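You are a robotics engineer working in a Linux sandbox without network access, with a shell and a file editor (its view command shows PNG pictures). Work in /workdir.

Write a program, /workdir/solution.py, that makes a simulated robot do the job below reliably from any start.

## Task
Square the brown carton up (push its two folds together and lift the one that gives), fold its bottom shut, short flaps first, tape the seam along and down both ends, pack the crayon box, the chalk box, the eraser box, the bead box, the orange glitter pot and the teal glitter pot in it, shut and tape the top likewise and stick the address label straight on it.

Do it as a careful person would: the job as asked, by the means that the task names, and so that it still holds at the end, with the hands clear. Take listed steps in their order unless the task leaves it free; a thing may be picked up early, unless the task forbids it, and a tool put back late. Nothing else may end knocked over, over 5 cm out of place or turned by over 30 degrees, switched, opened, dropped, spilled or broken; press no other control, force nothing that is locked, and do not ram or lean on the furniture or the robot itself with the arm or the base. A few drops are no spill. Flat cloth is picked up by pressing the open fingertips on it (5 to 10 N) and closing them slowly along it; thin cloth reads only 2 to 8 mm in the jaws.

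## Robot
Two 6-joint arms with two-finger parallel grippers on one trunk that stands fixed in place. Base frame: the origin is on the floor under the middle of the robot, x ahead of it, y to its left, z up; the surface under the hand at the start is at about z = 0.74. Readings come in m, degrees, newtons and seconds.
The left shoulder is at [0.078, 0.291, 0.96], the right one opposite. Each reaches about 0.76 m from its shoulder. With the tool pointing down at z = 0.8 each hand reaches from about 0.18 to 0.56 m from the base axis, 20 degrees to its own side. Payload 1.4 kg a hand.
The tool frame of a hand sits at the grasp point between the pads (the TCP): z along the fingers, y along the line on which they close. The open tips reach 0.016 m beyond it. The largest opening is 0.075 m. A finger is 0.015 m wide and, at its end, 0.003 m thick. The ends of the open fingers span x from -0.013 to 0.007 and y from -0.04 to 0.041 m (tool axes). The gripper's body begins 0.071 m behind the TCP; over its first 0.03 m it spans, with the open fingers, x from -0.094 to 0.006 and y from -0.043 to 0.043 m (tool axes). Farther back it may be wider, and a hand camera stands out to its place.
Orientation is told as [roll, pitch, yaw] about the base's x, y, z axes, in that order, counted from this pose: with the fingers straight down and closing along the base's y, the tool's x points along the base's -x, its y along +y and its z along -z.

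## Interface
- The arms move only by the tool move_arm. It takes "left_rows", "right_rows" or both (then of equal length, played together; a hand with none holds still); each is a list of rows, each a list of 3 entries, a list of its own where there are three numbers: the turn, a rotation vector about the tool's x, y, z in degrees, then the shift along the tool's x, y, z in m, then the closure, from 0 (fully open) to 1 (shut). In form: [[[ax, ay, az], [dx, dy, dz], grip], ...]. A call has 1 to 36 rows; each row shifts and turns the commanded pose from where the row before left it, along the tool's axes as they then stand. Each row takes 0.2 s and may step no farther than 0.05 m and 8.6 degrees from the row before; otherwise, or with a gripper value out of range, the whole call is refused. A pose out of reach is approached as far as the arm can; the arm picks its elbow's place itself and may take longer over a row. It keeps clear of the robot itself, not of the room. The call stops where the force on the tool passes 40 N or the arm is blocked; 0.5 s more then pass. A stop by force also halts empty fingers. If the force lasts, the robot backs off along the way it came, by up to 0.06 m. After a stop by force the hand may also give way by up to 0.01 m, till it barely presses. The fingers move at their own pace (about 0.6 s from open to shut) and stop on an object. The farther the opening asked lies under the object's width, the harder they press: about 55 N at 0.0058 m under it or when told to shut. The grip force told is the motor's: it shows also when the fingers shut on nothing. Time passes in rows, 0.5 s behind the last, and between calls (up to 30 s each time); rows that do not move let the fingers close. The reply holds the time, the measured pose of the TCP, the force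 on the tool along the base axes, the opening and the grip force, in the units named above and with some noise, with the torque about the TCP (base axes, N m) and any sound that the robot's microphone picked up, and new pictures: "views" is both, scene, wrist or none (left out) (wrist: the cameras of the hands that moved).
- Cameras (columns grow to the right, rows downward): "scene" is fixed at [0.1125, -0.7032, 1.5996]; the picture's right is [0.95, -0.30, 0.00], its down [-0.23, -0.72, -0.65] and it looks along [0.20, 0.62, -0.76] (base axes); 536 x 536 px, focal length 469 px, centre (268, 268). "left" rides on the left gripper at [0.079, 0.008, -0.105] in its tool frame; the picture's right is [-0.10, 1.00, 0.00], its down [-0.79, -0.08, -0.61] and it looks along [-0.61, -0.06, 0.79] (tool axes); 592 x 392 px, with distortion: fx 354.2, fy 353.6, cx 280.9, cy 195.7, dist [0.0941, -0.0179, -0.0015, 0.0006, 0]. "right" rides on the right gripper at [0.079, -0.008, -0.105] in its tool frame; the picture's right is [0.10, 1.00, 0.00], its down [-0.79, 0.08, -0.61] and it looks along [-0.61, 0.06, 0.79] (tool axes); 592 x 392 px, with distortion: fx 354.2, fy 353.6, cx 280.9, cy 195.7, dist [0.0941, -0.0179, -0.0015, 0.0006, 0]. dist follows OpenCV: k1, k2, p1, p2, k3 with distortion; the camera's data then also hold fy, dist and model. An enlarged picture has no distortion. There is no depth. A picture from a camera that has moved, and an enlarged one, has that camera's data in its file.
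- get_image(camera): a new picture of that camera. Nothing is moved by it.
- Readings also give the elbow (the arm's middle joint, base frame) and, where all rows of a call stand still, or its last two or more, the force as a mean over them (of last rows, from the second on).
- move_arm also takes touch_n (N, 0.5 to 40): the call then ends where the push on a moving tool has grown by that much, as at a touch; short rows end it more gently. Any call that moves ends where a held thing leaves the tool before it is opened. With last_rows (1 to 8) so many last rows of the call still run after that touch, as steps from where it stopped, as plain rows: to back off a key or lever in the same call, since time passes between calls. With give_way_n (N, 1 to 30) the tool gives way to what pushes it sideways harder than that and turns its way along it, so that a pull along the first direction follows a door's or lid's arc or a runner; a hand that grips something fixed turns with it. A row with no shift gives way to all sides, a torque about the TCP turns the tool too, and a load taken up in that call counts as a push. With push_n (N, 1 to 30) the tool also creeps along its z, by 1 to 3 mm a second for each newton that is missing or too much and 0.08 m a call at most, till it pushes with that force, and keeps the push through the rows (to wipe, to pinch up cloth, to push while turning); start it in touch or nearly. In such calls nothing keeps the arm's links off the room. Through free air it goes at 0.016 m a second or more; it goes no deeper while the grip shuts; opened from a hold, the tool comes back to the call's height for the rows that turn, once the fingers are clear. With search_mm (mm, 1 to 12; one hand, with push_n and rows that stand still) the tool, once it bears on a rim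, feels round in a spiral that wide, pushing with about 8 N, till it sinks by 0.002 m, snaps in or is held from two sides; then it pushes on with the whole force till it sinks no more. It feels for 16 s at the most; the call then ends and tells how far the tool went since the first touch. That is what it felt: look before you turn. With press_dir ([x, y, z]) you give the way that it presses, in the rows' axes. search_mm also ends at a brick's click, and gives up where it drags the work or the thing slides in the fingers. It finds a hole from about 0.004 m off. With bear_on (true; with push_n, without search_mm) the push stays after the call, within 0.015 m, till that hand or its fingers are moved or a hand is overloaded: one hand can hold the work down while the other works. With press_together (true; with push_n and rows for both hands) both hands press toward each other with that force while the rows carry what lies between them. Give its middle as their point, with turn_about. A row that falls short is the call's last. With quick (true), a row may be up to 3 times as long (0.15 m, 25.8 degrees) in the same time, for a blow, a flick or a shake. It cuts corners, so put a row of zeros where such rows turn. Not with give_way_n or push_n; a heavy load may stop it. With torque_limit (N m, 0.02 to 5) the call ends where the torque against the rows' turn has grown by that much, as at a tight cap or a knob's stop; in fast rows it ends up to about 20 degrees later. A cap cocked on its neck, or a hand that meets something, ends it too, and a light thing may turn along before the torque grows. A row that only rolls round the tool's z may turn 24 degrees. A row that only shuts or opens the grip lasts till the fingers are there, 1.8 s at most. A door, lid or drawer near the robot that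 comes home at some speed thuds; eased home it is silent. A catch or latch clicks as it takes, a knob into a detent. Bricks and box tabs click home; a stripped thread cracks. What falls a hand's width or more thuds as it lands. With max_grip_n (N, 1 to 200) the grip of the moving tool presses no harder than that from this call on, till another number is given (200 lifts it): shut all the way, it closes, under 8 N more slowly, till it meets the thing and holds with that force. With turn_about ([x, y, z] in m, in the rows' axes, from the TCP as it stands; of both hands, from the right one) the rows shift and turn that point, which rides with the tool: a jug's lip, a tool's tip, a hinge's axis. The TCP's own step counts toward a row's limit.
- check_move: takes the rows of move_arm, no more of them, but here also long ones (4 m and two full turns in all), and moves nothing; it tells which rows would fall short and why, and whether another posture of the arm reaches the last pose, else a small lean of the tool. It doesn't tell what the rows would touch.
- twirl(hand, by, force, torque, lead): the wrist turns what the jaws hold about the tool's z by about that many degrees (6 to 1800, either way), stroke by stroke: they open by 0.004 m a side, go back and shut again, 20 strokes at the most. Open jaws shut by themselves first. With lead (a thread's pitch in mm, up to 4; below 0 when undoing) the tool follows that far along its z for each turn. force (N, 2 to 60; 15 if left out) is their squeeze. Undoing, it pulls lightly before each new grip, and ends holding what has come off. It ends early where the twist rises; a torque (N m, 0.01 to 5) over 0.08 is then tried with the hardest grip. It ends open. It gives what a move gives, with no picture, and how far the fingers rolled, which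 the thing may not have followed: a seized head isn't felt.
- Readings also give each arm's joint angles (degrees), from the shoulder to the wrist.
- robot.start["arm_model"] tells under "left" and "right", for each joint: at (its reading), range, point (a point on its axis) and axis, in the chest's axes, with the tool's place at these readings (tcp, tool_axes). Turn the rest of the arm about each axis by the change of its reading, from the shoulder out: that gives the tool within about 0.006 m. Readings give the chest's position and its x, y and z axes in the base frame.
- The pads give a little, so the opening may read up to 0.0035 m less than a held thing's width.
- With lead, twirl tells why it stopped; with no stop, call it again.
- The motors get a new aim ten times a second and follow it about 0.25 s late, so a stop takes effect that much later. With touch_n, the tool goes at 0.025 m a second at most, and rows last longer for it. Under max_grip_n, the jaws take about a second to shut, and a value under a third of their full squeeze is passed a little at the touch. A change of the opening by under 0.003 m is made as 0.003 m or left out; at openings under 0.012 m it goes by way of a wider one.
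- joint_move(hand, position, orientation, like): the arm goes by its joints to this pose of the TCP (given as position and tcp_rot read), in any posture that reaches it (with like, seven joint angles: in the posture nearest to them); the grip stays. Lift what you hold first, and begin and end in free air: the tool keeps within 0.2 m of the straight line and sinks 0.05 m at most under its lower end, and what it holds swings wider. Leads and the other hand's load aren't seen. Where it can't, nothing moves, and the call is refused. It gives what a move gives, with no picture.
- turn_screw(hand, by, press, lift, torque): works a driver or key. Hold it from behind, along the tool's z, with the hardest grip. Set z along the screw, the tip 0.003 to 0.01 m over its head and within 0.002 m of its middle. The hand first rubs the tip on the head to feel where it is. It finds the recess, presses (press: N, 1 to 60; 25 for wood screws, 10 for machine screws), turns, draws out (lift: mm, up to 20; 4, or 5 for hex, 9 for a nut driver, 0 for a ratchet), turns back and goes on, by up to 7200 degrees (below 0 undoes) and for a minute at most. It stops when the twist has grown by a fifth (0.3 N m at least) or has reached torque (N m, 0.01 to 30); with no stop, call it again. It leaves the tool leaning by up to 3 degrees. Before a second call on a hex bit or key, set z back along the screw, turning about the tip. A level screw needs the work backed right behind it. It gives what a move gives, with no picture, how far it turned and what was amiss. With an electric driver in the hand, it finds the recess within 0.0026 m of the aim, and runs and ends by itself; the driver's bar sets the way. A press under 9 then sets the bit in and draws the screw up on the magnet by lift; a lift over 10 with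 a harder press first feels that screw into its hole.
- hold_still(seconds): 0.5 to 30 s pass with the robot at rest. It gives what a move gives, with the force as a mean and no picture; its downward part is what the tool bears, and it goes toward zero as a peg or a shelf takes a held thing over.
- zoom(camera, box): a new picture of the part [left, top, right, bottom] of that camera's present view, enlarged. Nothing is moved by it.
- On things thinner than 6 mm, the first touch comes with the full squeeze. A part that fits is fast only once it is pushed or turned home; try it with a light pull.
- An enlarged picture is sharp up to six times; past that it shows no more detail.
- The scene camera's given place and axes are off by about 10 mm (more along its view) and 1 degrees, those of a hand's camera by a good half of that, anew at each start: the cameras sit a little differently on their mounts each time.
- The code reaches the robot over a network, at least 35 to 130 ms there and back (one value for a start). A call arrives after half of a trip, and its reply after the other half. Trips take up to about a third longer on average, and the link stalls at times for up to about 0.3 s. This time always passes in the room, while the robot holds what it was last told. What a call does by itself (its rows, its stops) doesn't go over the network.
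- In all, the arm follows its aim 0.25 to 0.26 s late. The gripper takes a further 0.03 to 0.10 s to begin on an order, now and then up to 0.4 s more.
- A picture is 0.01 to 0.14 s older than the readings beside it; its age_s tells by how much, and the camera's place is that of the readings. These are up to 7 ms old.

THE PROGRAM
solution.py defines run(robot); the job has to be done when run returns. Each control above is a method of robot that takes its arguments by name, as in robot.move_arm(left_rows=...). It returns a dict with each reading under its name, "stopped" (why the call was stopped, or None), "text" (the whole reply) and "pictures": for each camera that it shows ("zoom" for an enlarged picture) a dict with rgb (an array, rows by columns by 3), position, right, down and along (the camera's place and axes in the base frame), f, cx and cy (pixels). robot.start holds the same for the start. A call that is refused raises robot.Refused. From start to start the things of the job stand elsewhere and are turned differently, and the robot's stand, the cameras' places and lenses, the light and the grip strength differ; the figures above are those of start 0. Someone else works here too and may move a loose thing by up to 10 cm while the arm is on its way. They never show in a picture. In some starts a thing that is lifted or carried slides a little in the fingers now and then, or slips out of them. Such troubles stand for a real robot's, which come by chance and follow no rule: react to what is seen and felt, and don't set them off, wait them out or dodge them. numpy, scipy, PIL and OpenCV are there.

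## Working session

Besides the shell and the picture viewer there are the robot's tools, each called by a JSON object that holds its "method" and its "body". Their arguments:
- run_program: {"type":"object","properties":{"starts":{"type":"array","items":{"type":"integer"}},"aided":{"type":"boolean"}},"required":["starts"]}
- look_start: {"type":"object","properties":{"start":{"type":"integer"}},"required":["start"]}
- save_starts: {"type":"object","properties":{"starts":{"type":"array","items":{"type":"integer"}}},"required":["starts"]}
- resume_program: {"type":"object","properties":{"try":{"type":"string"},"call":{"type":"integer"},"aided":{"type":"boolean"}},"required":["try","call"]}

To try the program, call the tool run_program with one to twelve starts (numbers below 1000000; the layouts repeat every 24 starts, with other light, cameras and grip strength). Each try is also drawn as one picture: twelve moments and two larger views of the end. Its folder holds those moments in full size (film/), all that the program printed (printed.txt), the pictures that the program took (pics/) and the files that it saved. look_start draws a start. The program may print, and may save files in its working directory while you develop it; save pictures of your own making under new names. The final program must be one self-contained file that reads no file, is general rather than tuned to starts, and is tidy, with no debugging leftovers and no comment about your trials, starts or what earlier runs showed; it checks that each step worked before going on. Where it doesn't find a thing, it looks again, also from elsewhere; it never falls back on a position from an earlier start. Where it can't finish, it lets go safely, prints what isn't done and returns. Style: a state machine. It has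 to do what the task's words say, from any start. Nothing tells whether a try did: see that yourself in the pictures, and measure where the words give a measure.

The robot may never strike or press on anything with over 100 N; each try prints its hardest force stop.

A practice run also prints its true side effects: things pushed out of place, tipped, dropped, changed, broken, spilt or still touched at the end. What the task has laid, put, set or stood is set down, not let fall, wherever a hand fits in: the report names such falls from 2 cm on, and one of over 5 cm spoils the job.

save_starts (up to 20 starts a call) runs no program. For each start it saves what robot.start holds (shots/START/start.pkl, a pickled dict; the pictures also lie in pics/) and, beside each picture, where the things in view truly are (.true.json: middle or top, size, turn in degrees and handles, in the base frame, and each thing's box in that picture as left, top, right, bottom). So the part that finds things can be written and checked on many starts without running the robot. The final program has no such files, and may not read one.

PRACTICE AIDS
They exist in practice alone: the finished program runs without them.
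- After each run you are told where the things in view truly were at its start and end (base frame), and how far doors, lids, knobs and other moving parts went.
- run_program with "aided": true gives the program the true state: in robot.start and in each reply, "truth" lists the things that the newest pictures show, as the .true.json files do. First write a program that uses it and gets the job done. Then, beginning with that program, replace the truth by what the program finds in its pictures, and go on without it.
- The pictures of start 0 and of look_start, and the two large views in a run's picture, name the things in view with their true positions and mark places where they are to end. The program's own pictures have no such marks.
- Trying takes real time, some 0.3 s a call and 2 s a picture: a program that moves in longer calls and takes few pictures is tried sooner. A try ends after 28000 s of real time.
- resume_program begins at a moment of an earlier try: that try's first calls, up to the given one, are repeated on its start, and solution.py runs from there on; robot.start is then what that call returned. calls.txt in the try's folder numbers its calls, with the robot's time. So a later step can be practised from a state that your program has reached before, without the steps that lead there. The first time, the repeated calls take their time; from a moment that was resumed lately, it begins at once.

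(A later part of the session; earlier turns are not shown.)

View /workdir/tmp/m.png

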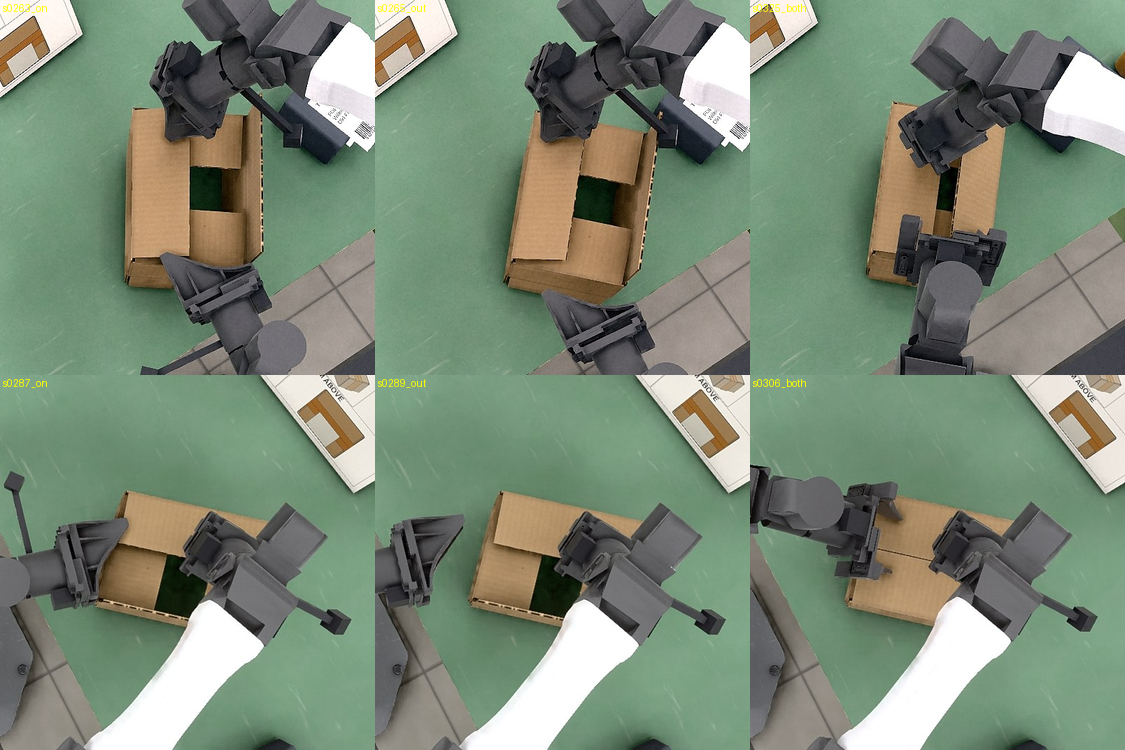

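```bash
cd /workdir && sed -n '1,330p' src/d_body.py
```

```text
# ---------------------------------------------------------------- moving and looking

STAND = block(BASE, (-.16, -.44, .5), (.16, .44, .935))
MAST = block(BASE, (-.16, -.05, .8), (-.03, .05, 1.7))
CLUTTER = block(BASE, (.15, -1, .5), (1.2, 1, .80))
PARKING = {"left": (55, 75, 95, 115), "right": (-77, -95, -115)}
TABLE_TOP = block(BASE, (.15, -1, .5), (1.2, 1, TABLE))
HAND_ROOM, STAND_ROOM, FREE_AIR = .025, .016, .022
FREE = np.zeros(3)
SIGHT = unit(vec(0, -.15, 1))
ATTITUDES = np.array([pointing(toward, tilt, roll) for toward in range(-120, 121, 20) for tilt in (12, 24, 36, 48, 60, 72)
                      for roll in range(-180, 180, 30)])


def crowding(rooms, enough=18):
    """The cost of the poses on a way (last axis) that have less than enough room."""
    return (np.maximum(enough - rooms, 0) ** 2).sum(-1)


def smoothest(rooms, costs=0.0):
    """One attitude for each row of rooms, with room in each and little turning between them."""
    turns = np.degrees(np.arccos(np.clip((np.einsum("aij,bij->ab", ATTITUDES, ATTITUDES) - 1) / 2, -1, 1)))
    total, choices = 30 * ATTITUDES[:, 2, 2], []
    for cost in crowding(rooms[:, :, None]) + costs:
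        steps = total + .04 * turns ** 2
        choices.append(steps.argmin(1))
        total = steps.min(1) + cost
    chosen = [total.argmin()]
    for choice in choices[:0:-1]:
        chosen.insert(0, choice[chosen[0]])
    log("  attitudes", ints([r[c] for r, c in zip(rooms, chosen)]), ints(100 * ATTITUDES[chosen[0], :, 2]), ints(100 * ATTITUDES[chosen[-1], :, 2]))
    return ATTITUDES[chosen]


class Body:
    """Both arms and the cameras, worked in true coordinates."""

    def __init__(self, robot):
        self.robot = robot
        self.arms = {hand: Arm(hand, robot.start) for hand in HANDS}
        self.left, self.right = self.arms["left"], self.arms["right"]
        self.scene = Camera(robot.start["pictures"]["scene"])
        self.scene_error = BASE
        self.table = TABLE_MIDDLE
        self.gains = {name: colour_gains(Camera(picture), self.table) for name, picture in robot.start["pictures"].items()}
        self.things, self.heard = {}, ""
        self.random = np.random.default_rng(1)
        self.parks = {hand: self.parking(hand) for hand in HANDS}

    def parking(self, hand):
        """The pose beside the robot in which an arm hides least of the work from the scene camera."""
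        arm = self.arms[hand]
        points = np.vstack([grid(*area).reshape(-1, 3) for area in (
            ((.25, -.45), (.75, .55), .04, TABLE), ((.28, -.2), (.64, .22), .03, TABLE), ((.36, -.17), (.58, .07), .03, .93))])
        poses = {toward: Pose(arm.foot + vec(.31 * cos(toward), .31 * sin(toward), .031), rot(Z, toward - 15 * SIDE[hand]) @ DOWN)
                 for toward in PARKING[hand]}
        return poses[min(poses, key=lambda toward: self.hidden(hand, arm.angles(poses[toward]), points) + .0004 * abs(toward))]

    def hidden(self, hand, q, points):
        """The part of these points that an arm hides from the scene camera."""
        eye = self.scene.pose.p
        middles, radii = self.arms[hand].balls(q[None])
        return (np.linalg.norm(np.cross(unit(points - eye)[:, None], middles[0] - eye), axis=-1) < radii).any(1).mean()

    def read(self, reply):
        for arm in self.arms.values():
            arm.read(reply)
        self.heard += "".join(re.findall("heard:.*", reply["text"]))
        return reply

    def other(self, hand):
        return self.right if hand == "left" else self.left

    def play(self, paths, **options):
        """Run rows of (motor angles, grip, force) for one or both hands.

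        Each joint is told a little more than wanted, to make up for its friction."""
        count = max(len(path) for path in paths.values())
        commands = {hand: [] for hand in paths}
        for hand, path in paths.items():
            arm = self.arms[hand]
            aim, lead = arm.aim, arm.lead
            for q, grip, force in list(path) + [path[-1]] * (count - len(path)):
                pushed = np.clip(lead + 4 * (q - aim), np.minimum(lead, -FRICTION), np.maximum(lead, FRICTION))
                aim, lead, bias = q, pushed, arm.bias_for(q, force)
                p, R, _, _ = chain(hand, np.clip(aim + lead + bias, LIMITS[:, 0] + .5, LIMITS[:, 1] - .5))
                commands[hand].append((Pose(p[0], R[0]), grip, aim, lead, bias, force))
        steps, origins = {hand: [] for hand in paths}, []
        for k in range(count):
            spans = {hand: (commands[hand][k - 1][0] if k else self.arms[hand].sent, commands[hand][k][0])
                     for hand in paths}
            parts = int(max(max(norm(b.p - a.p) / .0495, norm(rotvec(a.R.T @ b.R)) / 8.5)
                            for a, b in spans.values())) + 1
            origins += [k] * parts
            for hand, (a, b) in spans.items():
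                steps[hand] += [(a.toward(b, (n + 1) / parts),) + commands[hand][k][1:] for n in range(parts)]
        for first in range(0, len(origins), 36):
            stopped = self.send({hand: rows[first:first + 36] for hand, rows in steps.items()}, options)
            if stopped:
                harmless = re.search(r"row (\d+).*(the held thing left|short by 0\.00)", stopped)
                if not harmless or any(self.arms[hand].held and self.arms[hand].width < .01 for hand in paths):
                    raise Trouble(stopped[:100])
                done = origins[min(first + int(harmless[1]), len(origins)) - 1] + ("short" in harmless[2])
                if done < count:
                    self.play({hand: path[min(done, len(path) - 1):] for hand, path in paths.items()}, **options)
                return

    def send(self, steps, options):
        """One call of the robot; gives the reason if it ended early."""
        arguments = dict(options)
        for hand, rows in steps.items():
            arm = self.arms[hand]
            arguments[hand + "_rows"] = []
            for pose, arm.grip, arm.aim, arm.lead, arm.bias, arm.force in rows:
                step = arm.sent.inverse() @ pose
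                arguments[hand + "_rows"].append([rotvec(step.R).tolist(), step.p.tolist(), float(arm.grip)])
                arm.sent = pose
        reply = self.read(self.robot.move_arm(**arguments))
        stopped = reply["stopped"] or next((line for line in reply["text"].splitlines() if "out of reach" in line), None)
        if stopped:
            self.left.astray = self.right.astray = True
            for hand in steps:
                arm = self.arms[hand]
                arm.sent, arm.aim, arm.force = read_pose(reply, hand), arm.q, np.zeros(3)
                arm.lead = arm.bias = np.zeros(6)
        return stopped

    def move(self, left=None, right=None, speed=.15, spin=35, **options):
        """Take the hands through poses in straight lines, in step with each other.

        An entry is a pose, a grip, a force to press with, or a tuple of these."""
        ways = {hand: way if isinstance(way, list) else [way]
                for hand, way in (("left", left), ("right", right)) if way is not None}
        paths = {hand: [] for hand in ways}
        now = {hand: [self.arms[hand].aimed, self.arms[hand].grip, self.arms[hand].force] for hand in ways}
        for k in range(max(len(way) for way in ways.values())):
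            goals = {hand: list(now[hand]) for hand in ways}
            for hand, way in ways.items():
                entry = way[min(k, len(way) - 1)]
                for part in entry if type(entry) is tuple else [entry]:
                    goals[hand][0 if isinstance(part, Pose) else 1 + np.ndim(part)] = part
            rows = int(max(max(norm(goals[hand][0].p - now[hand][0].p) / speed,
                               norm(rotvec(now[hand][0].R.T @ goals[hand][0].R)) / spin,
                               norm(goals[hand][2] - now[hand][2]) / 12)
                           for hand in ways) * 5 - 1e-3) + 1
            for hand, (goal, grip, force) in goals.items():
                start, _, before = now[hand]
                paths[hand] += [(start.toward(goal, part), grip, before + part * (force - before))
                                for part in np.arange(1, rows + 1) / rows]
            now = goals
        self.play({hand: list(self.arms[hand].in_joints(path)) for hand, path in paths.items()}, **options)

    def settle(self, *hands, within=.0015, tries=3):
        """In free air, work off what friction and load have left of the way."""
        for _ in range(tries):
            paths = {}
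            for arm in (self.arms[hand] for hand in hands):
                pose, aimed = arm.pose, arm.aimed
                if norm(pose.p - aimed.p) + .002 * norm(rotvec(pose.R.T @ aimed.R)) > within + .001:
                    short = arm.aim - arm.q + WIND_UP * arm.strain
                    way = np.sign(short)
                    enough = np.maximum(way * arm.lead + np.abs(short), np.minimum(
                        .85 * FRICTION, way * arm.strain + 1.7 * FRICTION))
                    arm.lead = np.where(np.abs(short) > .12, way * np.minimum(enough, 4 + arm.weight), arm.lead)
                    paths[arm.hand] = [(arm.aim, arm.grip, arm.force)] * 2
            if not paths:
                return
            self.play(paths)

    def bear(self, hand, way, along=vec(1, 1, 1)):
        """Go through (pose, force) steps against something that yields, pressing harder where the hand lags along these axes."""
        more = np.zeros(3)
        for pose, force in way:
            self.move(**{hand: (pose, force + more)}, speed=.06)
            more = more + .7 * along * self.arms[hand].wanting; arms("bear", [hand])
            more *= min(1, 5 / (norm(more) + 1e-9))

    def drag(self, lefts, rights, force):
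        """Press a thing on the table with both hands and lead it through poses, pulling harder where they lag."""
        pulls = np.zeros((2, 3))
        for poses in [*zip(lefts, rights), (lefts[-1], rights[-1])]:
            self.move(*((pose, pull - force * Z) for pose, pull in zip(poses, pulls)), speed=.05, spin=20); arms("drag")
            pulls = (pulls + .5 * vec(self.left.wanting, self.right.wanting) * vec(1, 1, 0)).clip(-3, 3)

    def clamp(self, lefts, rights, force):
        """Lead a thing between the two hands' fingertips through poses, as long as it stays between them.

        They press along the line between them as it is at each step, or else the soft arms would skew."""
        span = norm(lefts[0] @ TIP - rights[0] @ TIP)
        for left, right in zip([lefts[0], *lefts], [rights[0], *rights]):
            axis = unit(self.left.tip - self.right.tip)
            self.move((left, -force * axis), (right, force * axis), speed=.05, spin=20); arms("clamp")
            if norm(self.left.tip - self.right.tip) < span - .022:
                return

    def shove(self, lefts, rights, pushes):
        """Push a thing through poses with a fingertip of each hand, ever harder while they lag."""
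        forces = np.full((2, 1), 1.5)
        for k in [*range(1, len(lefts)), *[-1] * 12]:
            self.move(*zip((lefts[k], rights[k]), forces * pushes[k]), speed=.05, spin=20); arms("shove %s" % forces.ravel().round(1))
            lags = -dot(vec(self.left.lag, self.right.lag), pushes[k])
            if k < 0 and lags.sum() < .002:
                return
            forces = (forces + 130 * lags[:, None]).clip(0, 8)

    def shut(self, hand, force=200):
        """Close the jaws with at most this force, and wait until they are at rest."""
        for _ in range(4):
            before = self.arms[hand].width
            self.move(**{hand: [1] * 3}, max_grip_n=force)
            if before - self.arms[hand].width < .001:
                return

    def wait(self, seconds):
        self.read(self.robot.hold_still(seconds=seconds))

    def clearance(self, hand, q, obstacles, partner=None, width=None, touched=(), force=FREE):
        """For each row of motor angles, the least distance of the arm and its load from things.

        Only the fingertips may meet what is `touched`; `partner` is the other arm's motor angles."""
        arm, other = self.arms[hand], self.other(hand)
        middles, radii = arm.balls(q, width)
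        gaps = [(distance_to(box, middles) - radii).min(1) for box in obstacles]
        gaps += [np.delete(distance_to(box, middles) - radii, TIP_BALLS, 1).min(1) + .004 for box in touched]
        slim = np.minimum(radii, .022)
        slim[HAND_BALLS] += STAND_ROOM
        gaps += [(distance_to(box, middles[:, 4:]) - slim[4:]).min(1) for box in (STAND, MAST)]
        own = np.linalg.norm(middles[:, LINKS:, None] - middles[:, None, :3], axis=-1)
        gaps.append((own - radii[LINKS:, None] - radii[:3]).min((1, 2)) - .04)
        if partner is not None:
            mine, my_radii = arm.claim(q, middles, radii, force)
            theirs, their_radii = other.claim(partner, *other.balls(partner), other.force)
            apart = np.linalg.norm(mine[:, :, None] - theirs[0], axis=-1)
            gaps.append((apart - my_radii[:, None] - their_radii).min((1, 2)) - HAND_ROOM)
        return np.min(gaps, 0)

    def ease(self, hand, poses, obstacles=(), **more):
        """For a stack of poses: the room at each, in degrees or millimetres, whichever is less."""
        q = self.arms[hand].angles(poses)
        room = room_in_joints(q)
        hopeful = room > -5
        if hopeful.any():
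            room[hopeful] = np.minimum(room[hopeful], 1000 * self.clearance(hand, q[hopeful], obstacles, **more) + 5)
        return room

    def easiest(self, hand, ways, obstacles=(), **more):
        """For ways of equally many poses: the least room on each."""
        poses = stack([pose for way in ways for pose in way])
        return self.ease(hand, poses, obstacles, **more).reshape(len(ways), -1).min(1)

    def rooms(self, hand, points, obstacles, touched):
        """The room for shut fingertips at each point (rows) in each attitude; `touched` has a list for each point."""
        return np.array([self.ease(hand, tip_at(point, ATTITUDES), obstacles, width=0, touched=there)
                         for point, there in zip(points, touched)])

    def attitude(self, hand, points, obstacles, touched, partners, upright=30, force=FREE):
        """The tool axes with the most room for shut fingertips at these points, wherever the other arm is."""
        rooms = self.rooms(hand, points, obstacles, touched)
        chosen = np.argsort(-np.min(rooms, 0))[:250]
        rooms = [room[chosen] for room in rooms] + [
            self.ease(hand, tip_at(point, ATTITUDES[chosen]), width=0, partner=q, force=force)
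            for q in partners for point in points[1:]]
        best = np.argmin(crowding(np.transpose(rooms)) + upright * ATTITUDES[chosen, 2, 2])
        log("  attitude", hand, ints(np.array(rooms)[:, best]), ints(100 * ATTITUDES[chosen[best], :, 2]))
        return ATTITUDES[chosen[best]]

    @property
    def outlines(self):
        """What a hand in free air keeps away from."""
        return [CLUTTER, *(getattr(thing, "hull", thing) for thing in self.things.values())]

    @property
    def surroundings(self):
        """All things but the carton."""
        return [thing for name, thing in self.things.items() if name != "carton"]

    @property
    def solids(self):
        """The same in detail, for a hand that is in among it."""
        return [TABLE_TOP, *(part for thing in self.things.values() for part in getattr(thing, "panels", [thing]))]

    def way_out(self, hand, q, width=None):
        """Motor angles of a short straight way from these angles into free air."""
        arm, more = self.arms[hand], dict(partner=self.other(hand).q, width=width)
        if self.clearance(hand, q[None], self.outlines, **more)[0] > FREE_AIR:
            return q[None]
        pose, count = arm.pose_at(q), 1500
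        mix, scatter, length = self.random.uniform((0, 0, .015), (1, 1, .2), (count, 3)).T[:, :, None]
        shift = length * unit(mix * Z - (1 - mix) * pose.R[:, 2] + .5 * scatter * self.random.normal(size=(count, 3)))
        turn = 2.5 * length * scatter * self.random.normal(size=(count, 3))

        def angles(chosen, parts):
            R = Rotation.from_rotvec((turn[chosen, None] * parts[:, None] ** 2).reshape(-1, 3)).as_matrix()
            tips = pose @ TIP + (shift[chosen, None] * parts[:, None]).reshape(-1, 3)
            return arm.angles(tip_at(tips, R @ pose.R))

        least_room = min(3.0, room_in_joints(q))
        ends = angles(np.arange(count), np.ones(1))
        lack = np.maximum(FREE_AIR - self.clearance(hand, ends, self.outlines, **more),
                          .01 * (least_room - room_in_joints(ends))).clip(0)
        cost = length[:, 0] + .1 * np.linalg.norm(turn, axis=1) + 20 * lack
        chosen, parts = np.argsort(cost)[:160], np.linspace(0, 1, 11)
        ways = angles(chosen, parts)
        gaps = self.clearance(hand, ways, self.solids, **more).reshape(len(chosen), -1)
        wanted = np.minimum(.015, gaps[:, :1] + .25 * length[chosen] * parts)
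        lack = np.maximum(wanted - gaps, .01 * (least_room - room_in_joints(ways).reshape(gaps.shape))).max(1)
        best = np.argmin(cost[chosen] + 20 * lack)
        if lack[best] > .004 or cost[chosen[best]] > .25: log("way_out", hand, "lack %.3f cost %.2f start %.3f" % (lack[best], cost[chosen[best]], gaps[0, 0]))
        return ways.reshape(len(chosen), -1, 6)[best]

    def route(self, hand, start, goal, width=None):
        """Motor angles of a way through free air: straight, or by one or two stops."""
        more = dict(obstacles=self.outlines, partner=self.other(hand).q, width=width)
        ends = np.array([start, goal])
        at_ends = self.clearance(hand, ends, **more) - .003
        room = min(3.0, *room_in_joints(ends))

        def shortfall(stops):
            q = np.vstack([np.linspace(a, b, int(np.abs(b - a).max() / 2.5) + 2) for a, b in zip(stops, stops[1:])])
            wanted = np.minimum(.03, (at_ends + .0007 * np.abs(q[:, None] - ends).max(-1)).min(1))
            return max((wanted - self.clearance(hand, q, **more)).max(), .01 * (room - room_in_joints(q).min()))

        ways = [[start, goal]]
        for k in range(400):
            spread = vec(20, 22, 22, 25, 18, 10) * (.2 + k / 200)
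            parts = [self.random.uniform(.15, .85)] if k % 2 else [.15, .85]
            lifted = spread * (self.random.normal(size=6) - vec(0, .7, .2, .3, 0, 0))
            ways.append([start] + [start + part * (goal - start) + lifted
                                   + .4 * spread * self.random.normal(size=6) for part in parts] + [goal])
```

```bash
cd /workdir && python3 - <<'E'
exec(open('dev/ed.py').read())
sub('g2_flaps','''((pinned, .048), (90, .044))]''','''((pinned, .051), (90, .044))]''')
sub('g2_flaps','''[carton.flap(RIGHT, 1, angle) for angle in (0, 20, 45)],''','''[carton.flap(RIGHT, 1, angle) for angle in (0, 20, 40, 52, 64)],''')
between('g2_flaps','''        body.right.presses_at = TIP
        body.approach("right", self.pin[0].shifted(.03 * Z), 1, 0)''','''        body.move(left=[(closure(.02), FREE)] * 2''','''        trim = self.set_pin(); dbg("on")
''')
sub('g2_flaps','''body.move(right=(self.pin[1], -6 * Z), speed=.04); arms("flat")''','''body.move(right=(self.pin[1].shifted(trim), -6 * Z), speed=.04); arms("flat")''')
sub('g2_flaps','''    def left_flap(self):
''','''    def set_pin(self):
        """Press a right fingertip on the left flap, anew if the soft arm strays; give the shift that makes up for that."""
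        body, trim = self.body, np.zeros(3)
        body.right.presses_at = TIP
        body.approach("right", self.pin[0].shifted(.03 * Z), 1, 0)
        for again in (True, True, False):
            body.move(right=(self.pin[0].shifted(trim), -6 * Z), speed=.06); arms("pin", ["right"])
            astray = (body.right.tip - self.pin[0] @ TIP) * vec(1, 1, 0)
            if abs(astray @ self.carton.pose.R[:, 1]) < .004 or not again:
                return trim
            trim = trim - .8 * astray
            body.move(right=(self.pin[0].shifted(trim + .025 * Z), FREE), speed=.08)

    def left_flap(self):
''')
E
bash dev/b.sh dev/y5.py 148_start221/214 148_start224/223 148_start232/314 148_start235/290 148_start222/364; ls runs/148_start221/ck* | xargs -n1 basename | tr '\n' ' '
```

```text
resume: runs/148_start221/ck_0214_centre.pkl at 407.8
resume: runs/148_start224/ck_0223_centre.pkl at 393.9
resume: runs/148_start232/ck_0314_centre.pkl at 519.0
resume: runs/148_start235/ck_0290_centre.pkl at 484.0
resume: runs/148_start222/ck_0364_tape.pkl at 667.1
ck_0000_find_carton.pkl ck_0015_calibrate.pkl ck_0085_survey.pkl ck_0090_shift_gun.pkl ck_0109_make_room.pkl ck_0135_make_room.pkl ck_0136_place_flat.pkl ck_0153_place_flat.pkl ck_0154_square.pkl ck_0170_stand_up.pkl ck_0182_true_up.pkl ck_0200_crease.pkl ck_0213_crease.pkl ck_0214_centre.pkl ck_0214_fold.pkl ck_0280_review.pkl ck_0289_centre.pkl ck_0289_fold.pkl ck_0348_review.pkl ck_0357_centre.pkl ck_0357_fold.pkl ck_0410_review.pkl ck_0419_centre.pkl ck_0419_fold.pkl ck_0465_tape.pkl ck_0531_review.pkl ck_0540_check_tape.pkl ck_0550_turn.pkl ck_0587_turn.pkl ck_0608_turn.pkl ck_0617_centre.pkl ck_0617_pack.pkl ck_0651_centre.pkl ck_0651_pack.pkl ck_0686_centre.pkl ck_0686_pack.pkl ck_0712_centre.pkl 
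```

{"method": "resume_program", "body": {"try": "148_start221", "call": 214, "aided": true}}

```text
start 221: the program ran to its end; ended at 656 s after 125 calls; force stops 0; side effects: mailing back bottom is still touched; mailing front bottom is still touched; picture: runs/150_start221/film.png
truly, at the start (base frame, m): brown carton middle [0.463, 0.15, 0.742], turned -110.0 degrees; crayon box middle [0.489, 0.375, 0.75], turned 166.0 degrees; brown carton inside top [0.425, 0.164, 0.818], turned -110.0 degrees; chalk box middle [0.501, 0.574, 0.752], turned 168.0 degrees; eraser box middle [0.637, 0.462, 0.754], turned 22.0 degrees; bead box middle [0.387, 0.498, 0.755], turned 129.0 degrees; orange glitter pot middle [0.613, 0.331, 0.761], turned 131.0 degrees; teal glitter pot middle [0.723, 0.272, 0.761], turned 57.0 degrees; address label middle [0.466, -0.358, 0.815], turned -74.0 degrees; brown carton right bottom flap middle [0.326, 0.008, 0.744], turned to -0.0 degrees (shut 90.0, open 0.0); brown carton back bottom flap middle [0.333, 0.038, 0.751], turned to 0.0 degrees (shut 90.0, open 0.0); brown carton back wall middle [0.412, 0.009, 0.751], turned to 178.0 degrees (shut 90.0, open 0.0); brown carton back top flap middle [0.491, -0.019, 0.751], turned to 0.0 degrees (shut 90.0, open 0.0); brown carton front bottom flap middle [0.384, 0.179, 0.742], turned to 0.0 degrees (shut 90.0, open 0.0); brown carton left bottom flap middle [0.398, 0.206, 0.748], turned to 0.0 degrees (shut 90.0, open 0.0); brown carton left wall middle [0.473, 0.179, 0.748], turned to 2.0 degrees (shut 90.0, open 0.0)
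truly, at the end (base frame, m): brown carton middle [0.421, -0.114, 0.861], turned -37.0 degrees; crayon box middle [0.506, 0.435, 0.75], turned -163.0 degrees; brown carton inside top [0.468, -0.053, 0.901], turned -37.0 degrees; chalk box middle [0.501, 0.574, 0.752], turned 168.0 degrees; eraser box middle [0.637, 0.462, 0.754], turned 22.0 degrees; bead box middle [0.387, 0.498, 0.755], turned 129.0 degrees; orange glitter pot middle [0.613, 0.331, 0.761], turned 131.0 degrees; teal glitter pot middle [0.723, 0.272, 0.761], turned 57.0 degrees; address label middle [0.466, -0.358, 0.815], turned -74.0 degrees; brown carton left bottom flap middle [0.414, -0.014, 0.903], turned to 90.0 degrees (shut 90.0, open 0.0); brown carton left wall middle [0.384, 0.01, 0.861], turned to 88.1 degrees (shut 90.0, open 0.0); brown carton right bottom flap middle [0.525, -0.095, 0.903], turned to 90.0 degrees (shut 90.0, open 0.0); brown carton back bottom flap middle [0.495, -0.025, 0.907], turned to 90.3 degrees (shut 90.0, open 0.0); brown carton front bottom flap middle [0.444, -0.084, 0.908], turned to 89.2 degrees (shut 90.0, open 0.0); brown carton back wall middle [0.518, 0.006, 0.861], turned to 91.9 degrees (shut 90.0, open 0.0); brown carton right wall middle [0.555, -0.119, 0.861], turned to 88.1 degrees (shut 90.0, open 0.0)
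truly, parts that move: brown carton right bottom flap turns from 90 (shut) to 0 (open) degrees: -0 at the start, -1.5 to 116.9 on the way, 90 at the end; brown carton back bottom flap turns from 90 (shut) to 0 (open) degrees: 0 at the start, -5.6 to 90.3 on the way, 90.3 at the end; brown carton back wall turns from 90 (shut) to 0 (open) degrees: 178 at the start, 51.1 to 178 on the way, 91.9 at the end; brown carton back top flap turns from 90 (shut) to 0 (open) degrees: 0 at the start, -1.3 to 1 on the way, 1 at the end; brown carton front bottom flap turns from 90 (shut) to 0 (open) degrees: 0 at the start, -1.3 to 89.2 on the way, 89.2 at the end; brown carton left bottom flap turns from 90 (shut) to 0 (open) degrees: 0 at the start, 0 to 104.2 on the way, 90 at the end; brown carton left wall turns from 90 (shut) to 0 (open) degrees: 2 at the start, 2 to 128.9 on the way, 88.1 at the end; brown carton left top flap turns from 90 (shut) to 0 (open) degrees: 0 at the start, -0.1 to 0.6 on the way, 0.5 at the end
fold: the left flap has slipped from under the finger
state tape todo 10
```

{"method": "resume_program", "body": {"try": "148_start224", "call": 223, "aided": true}}

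```text
start 224: the program ran to its end; ended at 510 s after 70 calls; force stops 0; side effects: mailing back bottom is still touched; mailing front bottom is still touched; picture: runs/151_start224/film.png
truly, at the start (base frame, m): brown carton middle [0.513, 0.125, 0.742], turned -102.0 degrees; crayon box middle [0.407, 0.329, 0.75], turned -93.0 degrees; brown carton inside top [0.475, 0.133, 0.818], turned -102.0 degrees; chalk box middle [0.358, 0.453, 0.752], turned 54.0 degrees; eraser box middle [0.524, 0.337, 0.754], turned -59.0 degrees; bead box middle [0.617, 0.458, 0.755], turned -94.0 degrees; orange glitter pot middle [0.727, 0.28, 0.761], turned 168.0 degrees; teal glitter pot middle [0.449, 0.427, 0.761], turned -35.0 degrees; address label middle [0.516, -0.416, 0.815], turned -100.0 degrees; brown carton back bottom flap middle [0.4, -0.005, 0.751], turned to 0.0 degrees (shut 90.0, open 0.0); brown carton right bottom flap middle [0.398, -0.035, 0.744], turned to -0.0 degrees (shut 90.0, open 0.0); brown carton back wall middle [0.482, -0.022, 0.751], turned to 178.0 degrees (shut 90.0, open 0.0); brown carton front bottom flap middle [0.431, 0.142, 0.742], turned to 0.0 degrees (shut 90.0, open 0.0); brown carton left bottom flap middle [0.441, 0.171, 0.748], turned to 0.0 degrees (shut 90.0, open 0.0); brown carton back top flap middle [0.564, -0.04, 0.751], turned to 0.0 degrees (shut 90.0, open 0.0); brown carton left wall middle [0.52, 0.154, 0.748], turned to 2.0 degrees (shut 90.0, open 0.0)
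truly, at the end (base frame, m): brown carton middle [0.427, -0.114, 0.861], turned -36.0 degrees; crayon box middle [0.407, 0.329, 0.75], turned -93.0 degrees; brown carton inside top [0.473, -0.053, 0.901], turned -36.0 degrees; chalk box middle [0.358, 0.453, 0.752], turned 54.0 degrees; eraser box middle [0.519, 0.381, 0.754], turned -21.0 degrees; bead box middle [0.617, 0.458, 0.755], turned -94.0 degrees; orange glitter pot middle [0.727, 0.28, 0.761], turned 168.0 degrees; teal glitter pot middle [0.449, 0.427, 0.761], turned -35.0 degrees; address label middle [0.516, -0.416, 0.815], turned -100.0 degrees; brown carton left bottom flap middle [0.419, -0.014, 0.903], turned to 90.0 degrees (shut 90.0, open 0.0); brown carton left wall middle [0.389, 0.009, 0.861], turned to 87.7 degrees (shut 90.0, open 0.0); brown carton right bottom flap middle [0.531, -0.094, 0.903], turned to 90.0 degrees (shut 90.0, open 0.0); brown carton front bottom flap middle [0.45, -0.084, 0.907], turned to 89.4 degrees (shut 90.0, open 0.0); brown carton back bottom flap middle [0.5, -0.025, 0.907], turned to 90.3 degrees (shut 90.0, open 0.0); brown carton right wall middle [0.561, -0.118, 0.861], turned to 87.7 degrees (shut 90.0, open 0.0); brown carton back wall middle [0.523, 0.006, 0.861], turned to 92.3 degrees (shut 90.0, open 0.0)
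truly, parts that move: brown carton back bottom flap turns from 90 (shut) to 0 (open) degrees: 0 at the start, -6.8 to 90.3 on the way, 90.3 at the end; brown carton right bottom flap turns from 90 (shut) to 0 (open) degrees: -0 at the start, -1.3 to 113.6 on the way, 90 at the end; brown carton back wall turns from 90 (shut) to 0 (open) degrees: 178 at the start, 51 to 178 on the way, 92.3 at the end; brown carton front bottom flap turns from 90 (shut) to 0 (open) degrees: 0 at the start, -1.5 to 89.4 on the way, 89.4 at the end; brown carton left bottom flap turns from 90 (shut) to 0 (open) degrees: 0 at the start, -0.3 to 104.2 on the way, 90 at the end; brown carton back top flap turns from 90 (shut) to 0 (open) degrees: 0 at the start, -0.2 to 7.4 on the way, 7.4 at the end; brown carton left wall turns from 90 (shut) to 0 (open) degrees: 2 at the start, 2 to 129 on the way, 87.7 at the end; brown carton left top flap turns from 90 (shut) to 0 (open) degrees: 0 at the start, 0 to 0 on the way, -0 at the end
state tape todo 10
```

{"method": "resume_program", "body": {"try": "148_start222", "call": 364, "aided": true}}

```text
start 222: the program ran to its end; ended at 810 s after 74 calls; force stops 0; side effects: none; picture: runs/152_start222/film.png
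truly, at the start (base frame, m): brown carton middle [0.4, 0.12, 0.742], turned -90.0 degrees; crayon box middle [0.315, 0.31, 0.75], turned -4.0 degrees; brown carton inside top [0.36, 0.12, 0.818], turned -90.0 degrees; chalk box middle [0.52, 0.449, 0.752], turned -116.0 degrees; eraser box middle [0.616, 0.301, 0.754], turned 153.0 degrees; bead box middle [0.433, 0.464, 0.755], turned 103.0 degrees; orange glitter pot middle [0.578, 0.014, 0.761], turned -41.0 degrees; teal glitter pot middle [0.522, 0.315, 0.761], turned 156.0 degrees; address label middle [0.375, -0.375, 0.815], turned -90.0 degrees; brown carton back bottom flap middle [0.316, -0.03, 0.751], turned to 0.0 degrees (shut 90.0, open 0.0); brown carton left bottom flap middle [0.32, 0.15, 0.748], turned to 0.0 degrees (shut 90.0, open 0.0); brown carton front bottom flap middle [0.316, 0.12, 0.742], turned to 0.0 degrees (shut 90.0, open 0.0); brown carton back wall middle [0.4, -0.03, 0.751], turned to 178.0 degrees (shut 90.0, open 0.0); brown carton left wall middle [0.4, 0.15, 0.748], turned to 2.0 degrees (shut 90.0, open 0.0); brown carton left top flap middle [0.48, 0.15, 0.748], turned to 0.0 degrees (shut 90.0, open 0.0); brown carton back top flap middle [0.484, -0.03, 0.751], turned to 0.0 degrees (shut 90.0, open 0.0)
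truly, at the end (base frame, m): brown carton middle [0.437, -0.12, 0.861], turned -35.0 degrees; crayon box middle [0.336, 0.536, 0.75], turned 12.0 degrees; brown carton inside top [0.481, -0.056, 0.901], turned -35.0 degrees; chalk box middle [0.52, 0.449, 0.752], turned -116.0 degrees; eraser box middle [0.616, 0.301, 0.754], turned 153.0 degrees; bead box middle [0.433, 0.464, 0.755], turned 103.0 degrees; orange glitter pot middle [0.466, 0.354, 0.761], turned -63.0 degrees; teal glitter pot middle [0.402, 0.357, 0.761], turned 165.0 degrees; address label middle [0.375, -0.375, 0.815], turned -90.0 degrees; red tape gun middle [0.259, -0.587, 0.769], turned 33.0 degrees; label feeder middle [0.401, -0.375, 0.777], turned -90.0 degrees
truly, parts that move: brown carton back bottom flap turns from 90 (shut) to 0 (open) degrees: 0 at the start, -4.8 to 90.3 on the way, 90.2 at the end; brown carton left bottom flap turns from 90 (shut) to 0 (open) degrees: 0 at the start, -0.2 to 107.3 on the way, 89.9 at the end; brown carton front bottom flap turns from 90 (shut) to 0 (open) degrees: 0 at the start, -1.5 to 90.3 on the way, 90.2 at the end; brown carton back wall turns from 90 (shut) to 0 (open) degrees: 178 at the start, 50.1 to 178 on the way, 91.5 at the end; brown carton left wall turns from 90 (shut) to 0 (open) degrees: 2 at the start, 2 to 129.9 on the way, 88.5 at the end; brown carton left top flap turns from 90 (shut) to 0 (open) degrees: 0 at the start, 0 to 2 on the way, 0.6 at the end; brown carton back top flap turns from 90 (shut) to 0 (open) degrees: 0 at the start, -0.6 to 3.1 on the way, 0.5 at the end; brown carton front top flap turns from 90 (shut) to 0 (open) degrees: 0 at the start, -0.1 to 1.4 on the way, 1 at the end
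state turn todo 9
```

```bash
cd /workdir && for r in 150_start221 151_start224; do grep -E "^#[0-9]+ (t[0-9]+ pin|68|on|out|pinned|leaned|both) |attitude right|TROUBLE fold" runs/$r/log.txt | cut -c1-190; done; python3 dev/t210.py 152_start222 2>&1 | tail -3
```

```text
  attitude right (18,16,7,22,23,22,23,22,23,22,23,22,23,22,23,22,23,22,23,22,23) (29,51,-81)
#255 68 l (-89,37,61) e(1,-1,3) r1 f(-2,0,-5) w2 | r (-18,42,134) e(1,1,-4) r1 f(1,0,3) w0 T(478,-59,861) -35  Kb:74 Lb:88 Rb:89 Kw:93 Lw:87 in (476,-57,901) -34.0
#260 t484 pin r (551,-65,929) e(2,3,4) r(0,-1,0) f(1,0,-5) w0 F11 L(-22,9,-20)
#261 on l (-89,37,60) e(0,-1,1) r1 f(-1,0,-6) w2 | r (64,37,68) e(0,4,4) r1 f(0,1,-5) w0 T(477,-59,861) -35  Kb:76 Lb:88 Rb:89 Kw:93 Lw:87 Rw:87 in (474,-57,901) -35.0
#263 out l (-129,33,57) e(1,0,-5) r1 f(-4,-2,0) w21 | r (65,86,61) e(-1,0,-3) r1 f(0,0,-3) w0 T(441,-77,861) -48  Kb:44 Lb:84 Rb:88 Kw:92 Lw:88 Rw:88 in (439,-75,901) -47.0
#266 pinned l (-131,36,59) e(0,1,-4) r0 f(-3,-2,0) w21 | r (65,96,50) e(1,2,-1) r1 f(0,2,-15) w0 T(438,-80,861) -48  Kb:42 Lb:84 Rb:88 Kw:92 Lw:88 Rw:88 in (436,-78,901) -48.0
TROUBLE fold the left flap has slipped from under the finger @fold:3112>right_flap:1767
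  attitude right (18,17,12,22,23,22,23,18,14,22,23,22,23,22,23,22,18,22,23,22,23) (20,35,-91)
#308 68 l (-87,34,61) e(2,-2,3) r1 f(-3,-1,-4) w2 | r (-1,-89,5) e(1,0,0) r0 f(-1,-3,2) w0 T(467,-59,862) -38  Kb:74 Lb:88 Rb:89 Kw:93 Lw:87 in (465,-57,901) -37.0
#314 t608 pin r (523,-75,929) e(-11,-5,4) r(-1,2,0) f(2,1,-5) w0 F9 L(-25,13,-17)
#316 t611 pin r (530,-72,926) e(-13,-6,1) r(-1,3,0) f(3,2,-8) w0 F11 L(-7,9,-10)
#318 t613 pin r (534,-70,926) e(-13,-5,1) r(-1,3,0) f(3,1,-7) w0 F11 L(-10,9,-10)
#319 on l (-88,34,60) e(0,-2,1) r2 f(-2,0,-6) w2 | r (61,32,65) e(-7,-12,1) r3 f(2,3,-7) w0 T(467,-58,861) -38  Kb:76 Lb:88 Rb:89 Kw:93 Lw:87 Rw:87 in (464,-55,901) -37.0
#321 out l (-140,20,58) e(1,-1,-4) r1 f(-3,-1,1) w20 | r (61,31,62) e(-7,-12,-2) r3 f(1,2,-6) w0 T(466,-57,861) -38  Kb:79 Lb:88 Rb:89 Kw:93 Lw:87 Rw:87 in (464,-55,901) -37.0
#324 pinned l (-141,16,59) e(0,0,-3) r1 f(-3,-1,1) w20 | r (60,32,51) e(-9,-10,0) r3 f(1,3,-18) w0 T(470,-53,861) -38  Kb:90 Lb:90 Rb:90 Kw:93 Lw:87 Rw:87 in (467,-51,901) -37.0
#330 leaned l (-77,-18,113) e(2,0,-5) r1 f(-8,3,4) w45 | r (60,33,51) e(-8,-7,0) r2 f(1,3,-17) w0 T(471,-53,861) -38  Kb:90 Fb:33 Lb:90 Rb:90 Kw:92 Lw:88 Rw:88 in (469,-51,901) -37.0
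#338 both l (-61,4,59) e(5,-8,10) r3 f(4,1,-18) w70 | r (60,33,51) e(-8,-6,0) r2 f(1,3,-17) w0 T(471,-52,861) -37  Kb:90 Fb:87 Lb:90 Rb:90 Kw:92 Lw:88 Rw:88 in (469,-51,901) -37.0
  attitude right (17,18,12,21,21,21,21,14,8,21,21,21,21,21,21,21,19,21,21,21,21) (20,35,-91)
#261 68 l (-87,37,62) e(-1,0,3) r2 f(-3,-1,-2) w2 | r (-14,33,126) e(1,2,-12) r1 f(1,0,4) w0 T(471,-60,861) -38  Kb:74 Lb:88 Rb:89 Kw:93 Lw:87 in (468,-57,901) -37.0
#268 t466 pin r (534,-77,927) e(-11,-7,2) r(-1,2,0) f(2,1,-5) w0 F9 L(-23,9,-10)
#270 t468 pin r (543,-73,925) e(-12,-7,0) r(-1,2,-1) f(2,1,-7) w0 F11 L(-10,9,-10)
#271 on l (-87,36,59) e(-2,1,0) r2 f(-2,-1,-4) w2 | r (67,33,64) e(-5,-13,0) r3 f(1,2,-7) w0 T(470,-58,861) -38  Kb:77 Lb:88 Rb:89 Kw:93 Lw:87 Rw:87 in (468,-56,901) -37.0
#273 out l (-136,26,60) e(-1,4,-3) r1 f(-5,-2,2) w20 | r (67,32,60) e(-5,-13,-4) r3 f(1,2,-5) w0 T(470,-58,861) -38  Kb:80 Lb:89 Rb:90 Kw:93 Lw:87 Rw:87 in (468,-56,901) -37.0
#276 pinned l (-139,19,59) e(-3,4,-3) r1 f(-4,-2,2) w20 | r (67,32,52) e(-4,-10,0) r2 f(1,2,-17) w0 T(475,-52,861) -38  Kb:90 Lb:90 Rb:90 Kw:93 Lw:87 Rw:87 in (473,-50,901) -37.0
#284 leaned l (-71,-15,113) e(2,1,-5) r0 f(-5,1,3) w45 | r (69,39,51) e(-1,-2,0) r1 f(1,1,-15) w0 T(477,-52,861) -37  Kb:90 Fb:30 Lb:90 Rb:90 Kw:92 Lw:88 Rw:88 in (474,-50,901) -36.0
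#292 both l (-57,8,58) e(6,-4,9) r3 f(6,0,-19) w70 | r (70,39,51) e(-1,-1,-1) r1 f(1,1,-15) w0 T(477,-52,861) -37  Kb:90 Fb:88 Lb:90 Rb:90 Kw:92 Lw:88 Rw:88 in (475,-50,901) -36.0
```

```bash
cd /workdir && for r in runs/14[78]_start* runs/140_start*; do grep -E "^#[0-9]+ (on|out) |attitude right|== fold|== tape|== review" $r/log.txt | python3 -c "
import sys,re
att=None;fold=False;on=None
for l in sys.stdin:
    if l.startswith('=='): fold='fold' in l; att=None; continue
    if not fold: continue
    if 'attitude' in l: m=re.findall(r'\(([-\d,]+)\)',l); att=m[-1]+' room '+','.join(m[0].split(',')[:3])
    else:
        m=re.search(r'\| r \(([-\d,]+)\) e\(([-\d,]+)\).*f\(([-\d,]+)\)',l)
        if not m: continue
        if ' on ' in l: on=m.groups()
        elif on: print('$r'[5:], 'top' if ',787)' in l else 'bot', att, on, '->', m[1], 'SLIP' if int(m[1].split(',')[1])-int(on[0].split(',')[1])>10 else '')
"; done | sort -k3,3 -k2,2 | grep -v ' top ' | cut -c1-130
```

```text
140_start73 bot 20,35,-91 room 13,18,12 ('50,21,66', '-7,-9,3', '0,2,-7') -> 50,20,63 
140_start76 bot 20,35,-91 room 14,18,12 ('57,20,67', '-6,-12,4', '1,3,-8') -> 57,20,63 
140_start83 bot 20,35,-91 room 15,19,12 ('51,18,65', '-6,-9,2', '1,2,-5') -> 51,18,62 
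140_start87 bot 20,35,-91 room 14,19,12 ('49,13,69', '-6,-13,5', '0,2,-5') -> 49,13,66 
140_start88 bot 20,35,-91 room 15,19,12 ('63,29,67', '-4,-9,4', '1,2,-7') -> 64,30,63 
140_start89 bot 20,35,-91 room 16,19,12 ('57,20,66', '-6,-10,3', '1,3,-7') -> 57,22,65 
140_start90 bot 20,35,-91 room 14,18,12 ('64,21,67', '-6,-10,4', '1,2,-7') -> 66,21,62 
140_start92 bot 20,35,-91 room 14,18,12 ('57,23,64', '-5,-6,1', '1,3,-8') -> 57,22,59 
140_start94 bot 20,35,-91 room 17,19,12 ('49,24,65', '-5,-11,1', '1,1,-5') -> 49,24,61 
140_start95 bot 20,35,-91 room 17,19,12 ('57,26,66', '-4,-9,3', '1,3,-8') -> 57,25,64 
147_start73 bot 20,35,-91 room 20,19,12 ('55,18,66', '-4,-11,3', '1,2,-5') -> 55,17,64 
147_start79 bot 20,35,-91 room 16,19,12 ('50,20,67', '-6,-13,4', '1,4,-8') -> 57,19,59 
147_start83 bot 20,35,-91 room 14,18,12 ('50,14,66', '-7,-12,2', '0,2,-5') -> 50,14,63 
147_start87 bot 20,35,-91 room 14,18,12 ('45,15,67', '-8,-11,4', '1,3,-7') -> 45,14,63 
147_start89 bot 20,35,-91 room 16,19,12 ('57,24,65', '-4,-7,1', '1,1,-6') -> 57,22,61 
147_start90 bot 20,35,-91 room 15,19,12 ('63,24,67', '-5,-8,3', '0,2,-6') -> 64,23,62 
147_start92 bot 20,35,-91 room 15,19,13 ('50,14,67', '-7,-13,4', '1,1,-3') -> 50,14,67 
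147_start95 bot 20,35,-91 room 16,19,12 ('52,21,67', '-8,-13,4', '1,2,-5') -> 53,21,65 
147_start98 bot 20,35,-91 room 13,17,12 ('50,14,68', '-7,-14,5', '1,4,-8') -> 50,13,63 
148_start216 bot 20,35,-91 room 20,20,13 ('58,21,67', '-6,-12,4', '1,2,-6') -> 60,21,64 
148_start219 bot 20,35,-91 room 16,19,12 ('69,29,66', '-4,-10,3', '1,3,-8') -> 69,28,61 
148_start221 bot 20,35,-91 room 16,20,13 ('56,25,68', '-4,-11,5', '1,3,-8') -> 55,24,63 
148_start221 bot 20,35,-91 room 18,19,12 ('55,28,65', '-5,-9,2', '1,3,-7') -> 56,28,64 
148_start221 bot 20,35,-91 room 20,19,12 ('55,26,66', '-6,-11,3', '1,2,-6') -> 56,25,62 
148_start224 bot 20,35,-91 room 17,20,13 ('61,26,65', '-7,-12,1', '1,2,-7') -> 61,25,60 
148_start232 bot 20,35,-91 room 19,19,12 ('60,24,66', '-6,-11,3', '0,2,-7') -> 60,24,61 
148_start237 bot 20,35,-91 room 16,19,12 ('60,24,64', '-3,-6,1', '0,2,-6') -> 60,24,62 
147_start76 bot 29,51,-81 room 16,18,7 ('67,38,68', '4,4,5', '0,1,-5') -> 68,68,66 SLIP
147_start76 bot 29,51,-81 room 17,18,7 ('62,35,68', '0,2,5', '1,0,-5') -> 64,40,67 
147_start76 bot 29,51,-81 room 17,18,7 ('65,34,68', '3,1,5', '0,0,-4') -> 67,65,66 SLIP
147_start92 bot 29,51,-81 room 14,14,8 ('58,39,66', '-1,10,3', '0,0,-6') -> 65,64,62 SLIP
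148_start221 bot 29,51,-81 room 16,14,8 ('62,42,67', '0,5,4', '0,0,-6') -> 64,72,65 SLIP
148_start222 bot 29,51,-81 room 13,14,9 ('62,38,65', '5,8,2', '0,-1,-5') -> 63,41,63 
148_start224 bot 29,51,-81 room 17,14,9 ('74,45,67', '6,6,4', '-1,-1,-5') -> 74,77,63 SLIP
148_start225 bot 29,51,-81 room 14,18,7 ('61,40,65', '2,4,2', '0,-1,-4') -> 62,44,63 
148_start226 bot 29,51,-81 room 14,14,8 ('62,27,65', '-3,0,2', '0,0,-6') -> 65,32,62 
148_start229 bot 29,51,-81 room 14,18,7 ('56,35,64', '0,8,1', '-1,0,-5') -> 55,36,61 
148_start232 bot 29,51,-81 room 14,15,9 ('70,44,66', '5,5,3', '0,0,-6') -> 69,73,63 SLIP
148_start235 bot 29,51,-81 room 15,14,8 ('60,41,65', '-1,6,2', '0,0,-6') -> 63,68,62 SLIP
148_start235 bot 29,51,-81 room 17,18,7 ('62,39,66', '3,4,3', '0,-1,-6') -> 63,40,61 
```

```bash
cd /workdir && grep -n "attitude(" src/*.py | cut -c1-200; python3 - <<'E'
exec(open('dev/ed.py').read())
sub('d_body','''partners, upright=30, force=FREE):
        """The tool axes with the most room for shut fingertips at these points, wherever the other arm is."""''','''partners, tilt=90, force=FREE):
        """The tool axes with the most room for shut fingertips at these points, wherever the other arm is.

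        They lean by more than `tilt` only if there is hardly any room otherwise."""''')
sub('d_body','''        best = np.argmin(crowding(np.transpose(rooms)) + upright * ATTITUDES[chosen, 2, 2])''','''        rise = ATTITUDES[chosen, 2, 2]
        best = np.argmin(crowding(np.transpose(rooms)) + 30 * rise + 900 * (rise > -cos(tilt)))''')
sub('g2_flaps','partners, 600, -13 * Z)','partners, 30, -13 * Z)')
sub('g2_flaps','''self.carton.pose.R[:, 1]) < .004 or not again:
                return trim
            trim = trim - .8 * astray''','''self.carton.pose.R[:, 1]) < .005 or not again:
                return trim
            trim = trim - astray''')
E
cat src/*.py > tmp/lib.py; cat dev/t210.py | head -20; grep -E "rip|snap" runs/152_start222/log.txt | cut -c1-100 | head -30; ls tmp/job*_label.pkl | wc -l
```

```text
src/d_body.py:257:    def attitude(self, hand, points, obstacles, touched, partners, upright=30, force=FREE):
src/g2_flaps.py:177:        R = body.attitude("right", [pin[0] + .03 * Z, *pin], [carton.flap(RIGHT, 1, angle) for angle in (0, 20, 40, 52, 64)],
src/g5_pack.py:110:    R = body.attitude("left", spots[::5], around, [[TABLE_TOP, solid(good, place.shifted(by))] for by in (0, shift)], [body.right.q])
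src/g6_label.py:29:    R = body.attitude(hand, [points[0] + .03 * Z, *points[::-1]], [TABLE_TOP] + body.surroundings,
from data import *; import off
import sys,re,os
for run in sorted(glob.glob('/workdir/runs/%s_start*'%sys.argv[1])):
    out=[]
    for f in sorted(glob.glob(run+'/d*_tape_*.pkl')):
        cam,d=load(f); C=off._unpack(d['carton']); end=-1 if 'left' in f else 1
        s=''
        for z in np.arange(.005,.085,.004):
            points = vec(*[(end * END, y, HINGE_HEIGHT[LEFT] - z) for y in np.linspace(-.012, .012, 5)])
            colours, seen = across_the_seam(cam, C, points)
            shades, seen = np.log(colours + 5), seen.all(0)
            red, green, blue = (shades[1] - shades[::2].mean(0)).T
            unlike = np.abs(green - red) / .05 + np.abs(blue - red) / .2 + red.clip(0) / .15
            s+='?' if seen.mean()<.3 else '#' if (unlike>1.5)[seen].mean()>.5 else '.'
        out.append('%s %s'%('near' if end<0 else 'far',s))
    print(os.path.basename(run),' | '.join(out))
  #387 t706 move_arm !!  heard: rip
  #389 t709 move_arm !!  heard: rip
  #394 t714 move_arm !!  heard: rip
  #395 t716 move_arm !!  heard: rip
  #396 t717 move_arm !!  heard: rip
  #398 t720 move_arm !!  heard: rip
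  #399 t722 move_arm !!  heard: rip
  #406 t742 move_arm !!  heard: rip
  #407 t744 move_arm !!  heard: rip
  #408 t746 move_arm !!  heard: rip
  #409 t747 move_arm !!  heard: rip
  #411 t750 move_arm !!  heard: rip
  #414 t754 move_arm !!  heard: snap
24
```

```bash
cd /workdir && sed -n '/#405/,/#420/p' runs/152_start222/log.txt | cut -c1-130; ls runs/152_start222/*.jpg | xargs -n1 basename | tr '\n' ' '
```

```text
#405 held l (-8,59,52) e(-2,-1,1) r1 f(1,0,-18) w0 | r (-24,25,253) e(4,0,-5) r1 f(-1,-1,-4) w22 T(482,-57,861) -35  Kb:90 Fb:90 L
  #406 t742 move_arm !!  heard: rip
  #406 (10,12,28,0,-6) (11,-1,8) trim (5,0,0)
  #407 t744 move_arm !!  heard: rip
  #407 (45,12,36,0,-6) (47,1,9) trim (4,0,0)
  #408 t746 move_arm !!  heard: rip
  #408 (75,12,44,0,-6) (75,1,11) trim (4,-1,0)
  #409 t747 move_arm !!  heard: rip
  #409 (99,12,50,0,-6) (99,1,11) trim (4,-2,0)
  #410 (106,9,52,0,-3) (117,13,-23) trim (-3,-9,0)
  #411 t750 move_arm !!  heard: rip
  #411 (117,-23,52,-9,0) (111,-4,-26) trim (0,-7,2)
  #412 (117,-30,52,-9,0) (110,-5,-25) trim (0,-4,-1)
  #413 (117,-42,52,-9,0) (110,-2,-40) trim (0,-3,-2)
  #414 t754 move_arm !!  heard: snap
  #414 (117,-42,38,-7,0) (110,-4,-44) trim (0,0,-1)
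  #415 (117,-42,25,-7,0) (116,-6,-43) trim (0,3,0)
#417 cut l (-8,59,52) e(-2,-1,1) r1 f(1,0,-18) w0 | r (-216,24,284) e(2,2,-7) r1 f(-3,-7,6) w22 T(482,-57,861) -35  Kb:90 Fb:90 Lb
   #425 gun (257,-585) 34 o0.85 c1.45 s0.25 err (-2,2) 1
== check_tape #428 t786 wall 175
   #429 carton (480,-55,861) -35 th90 (90,90,90,90) o0.96 c1.92 s1.00 |  in (481,-56,901) -35.0
  tape seen [1. 1. 1.]
== turn #438 t810 wall 195
end #438 t810 wall 195 ['pack the crayon box', 'pack the chalk box', 'pack the eraser box', 'pack the bead box', 'pack the orange 
s0369_gun0.jpg s0377_tape0.jpg s0400_begun.jpg s0405_held.jpg s0417_cut.jpg s0425_gun0.jpg s0429_check_tape0.jpg s0433_tape_left.jpg s0437_tape_right.jpg 
```

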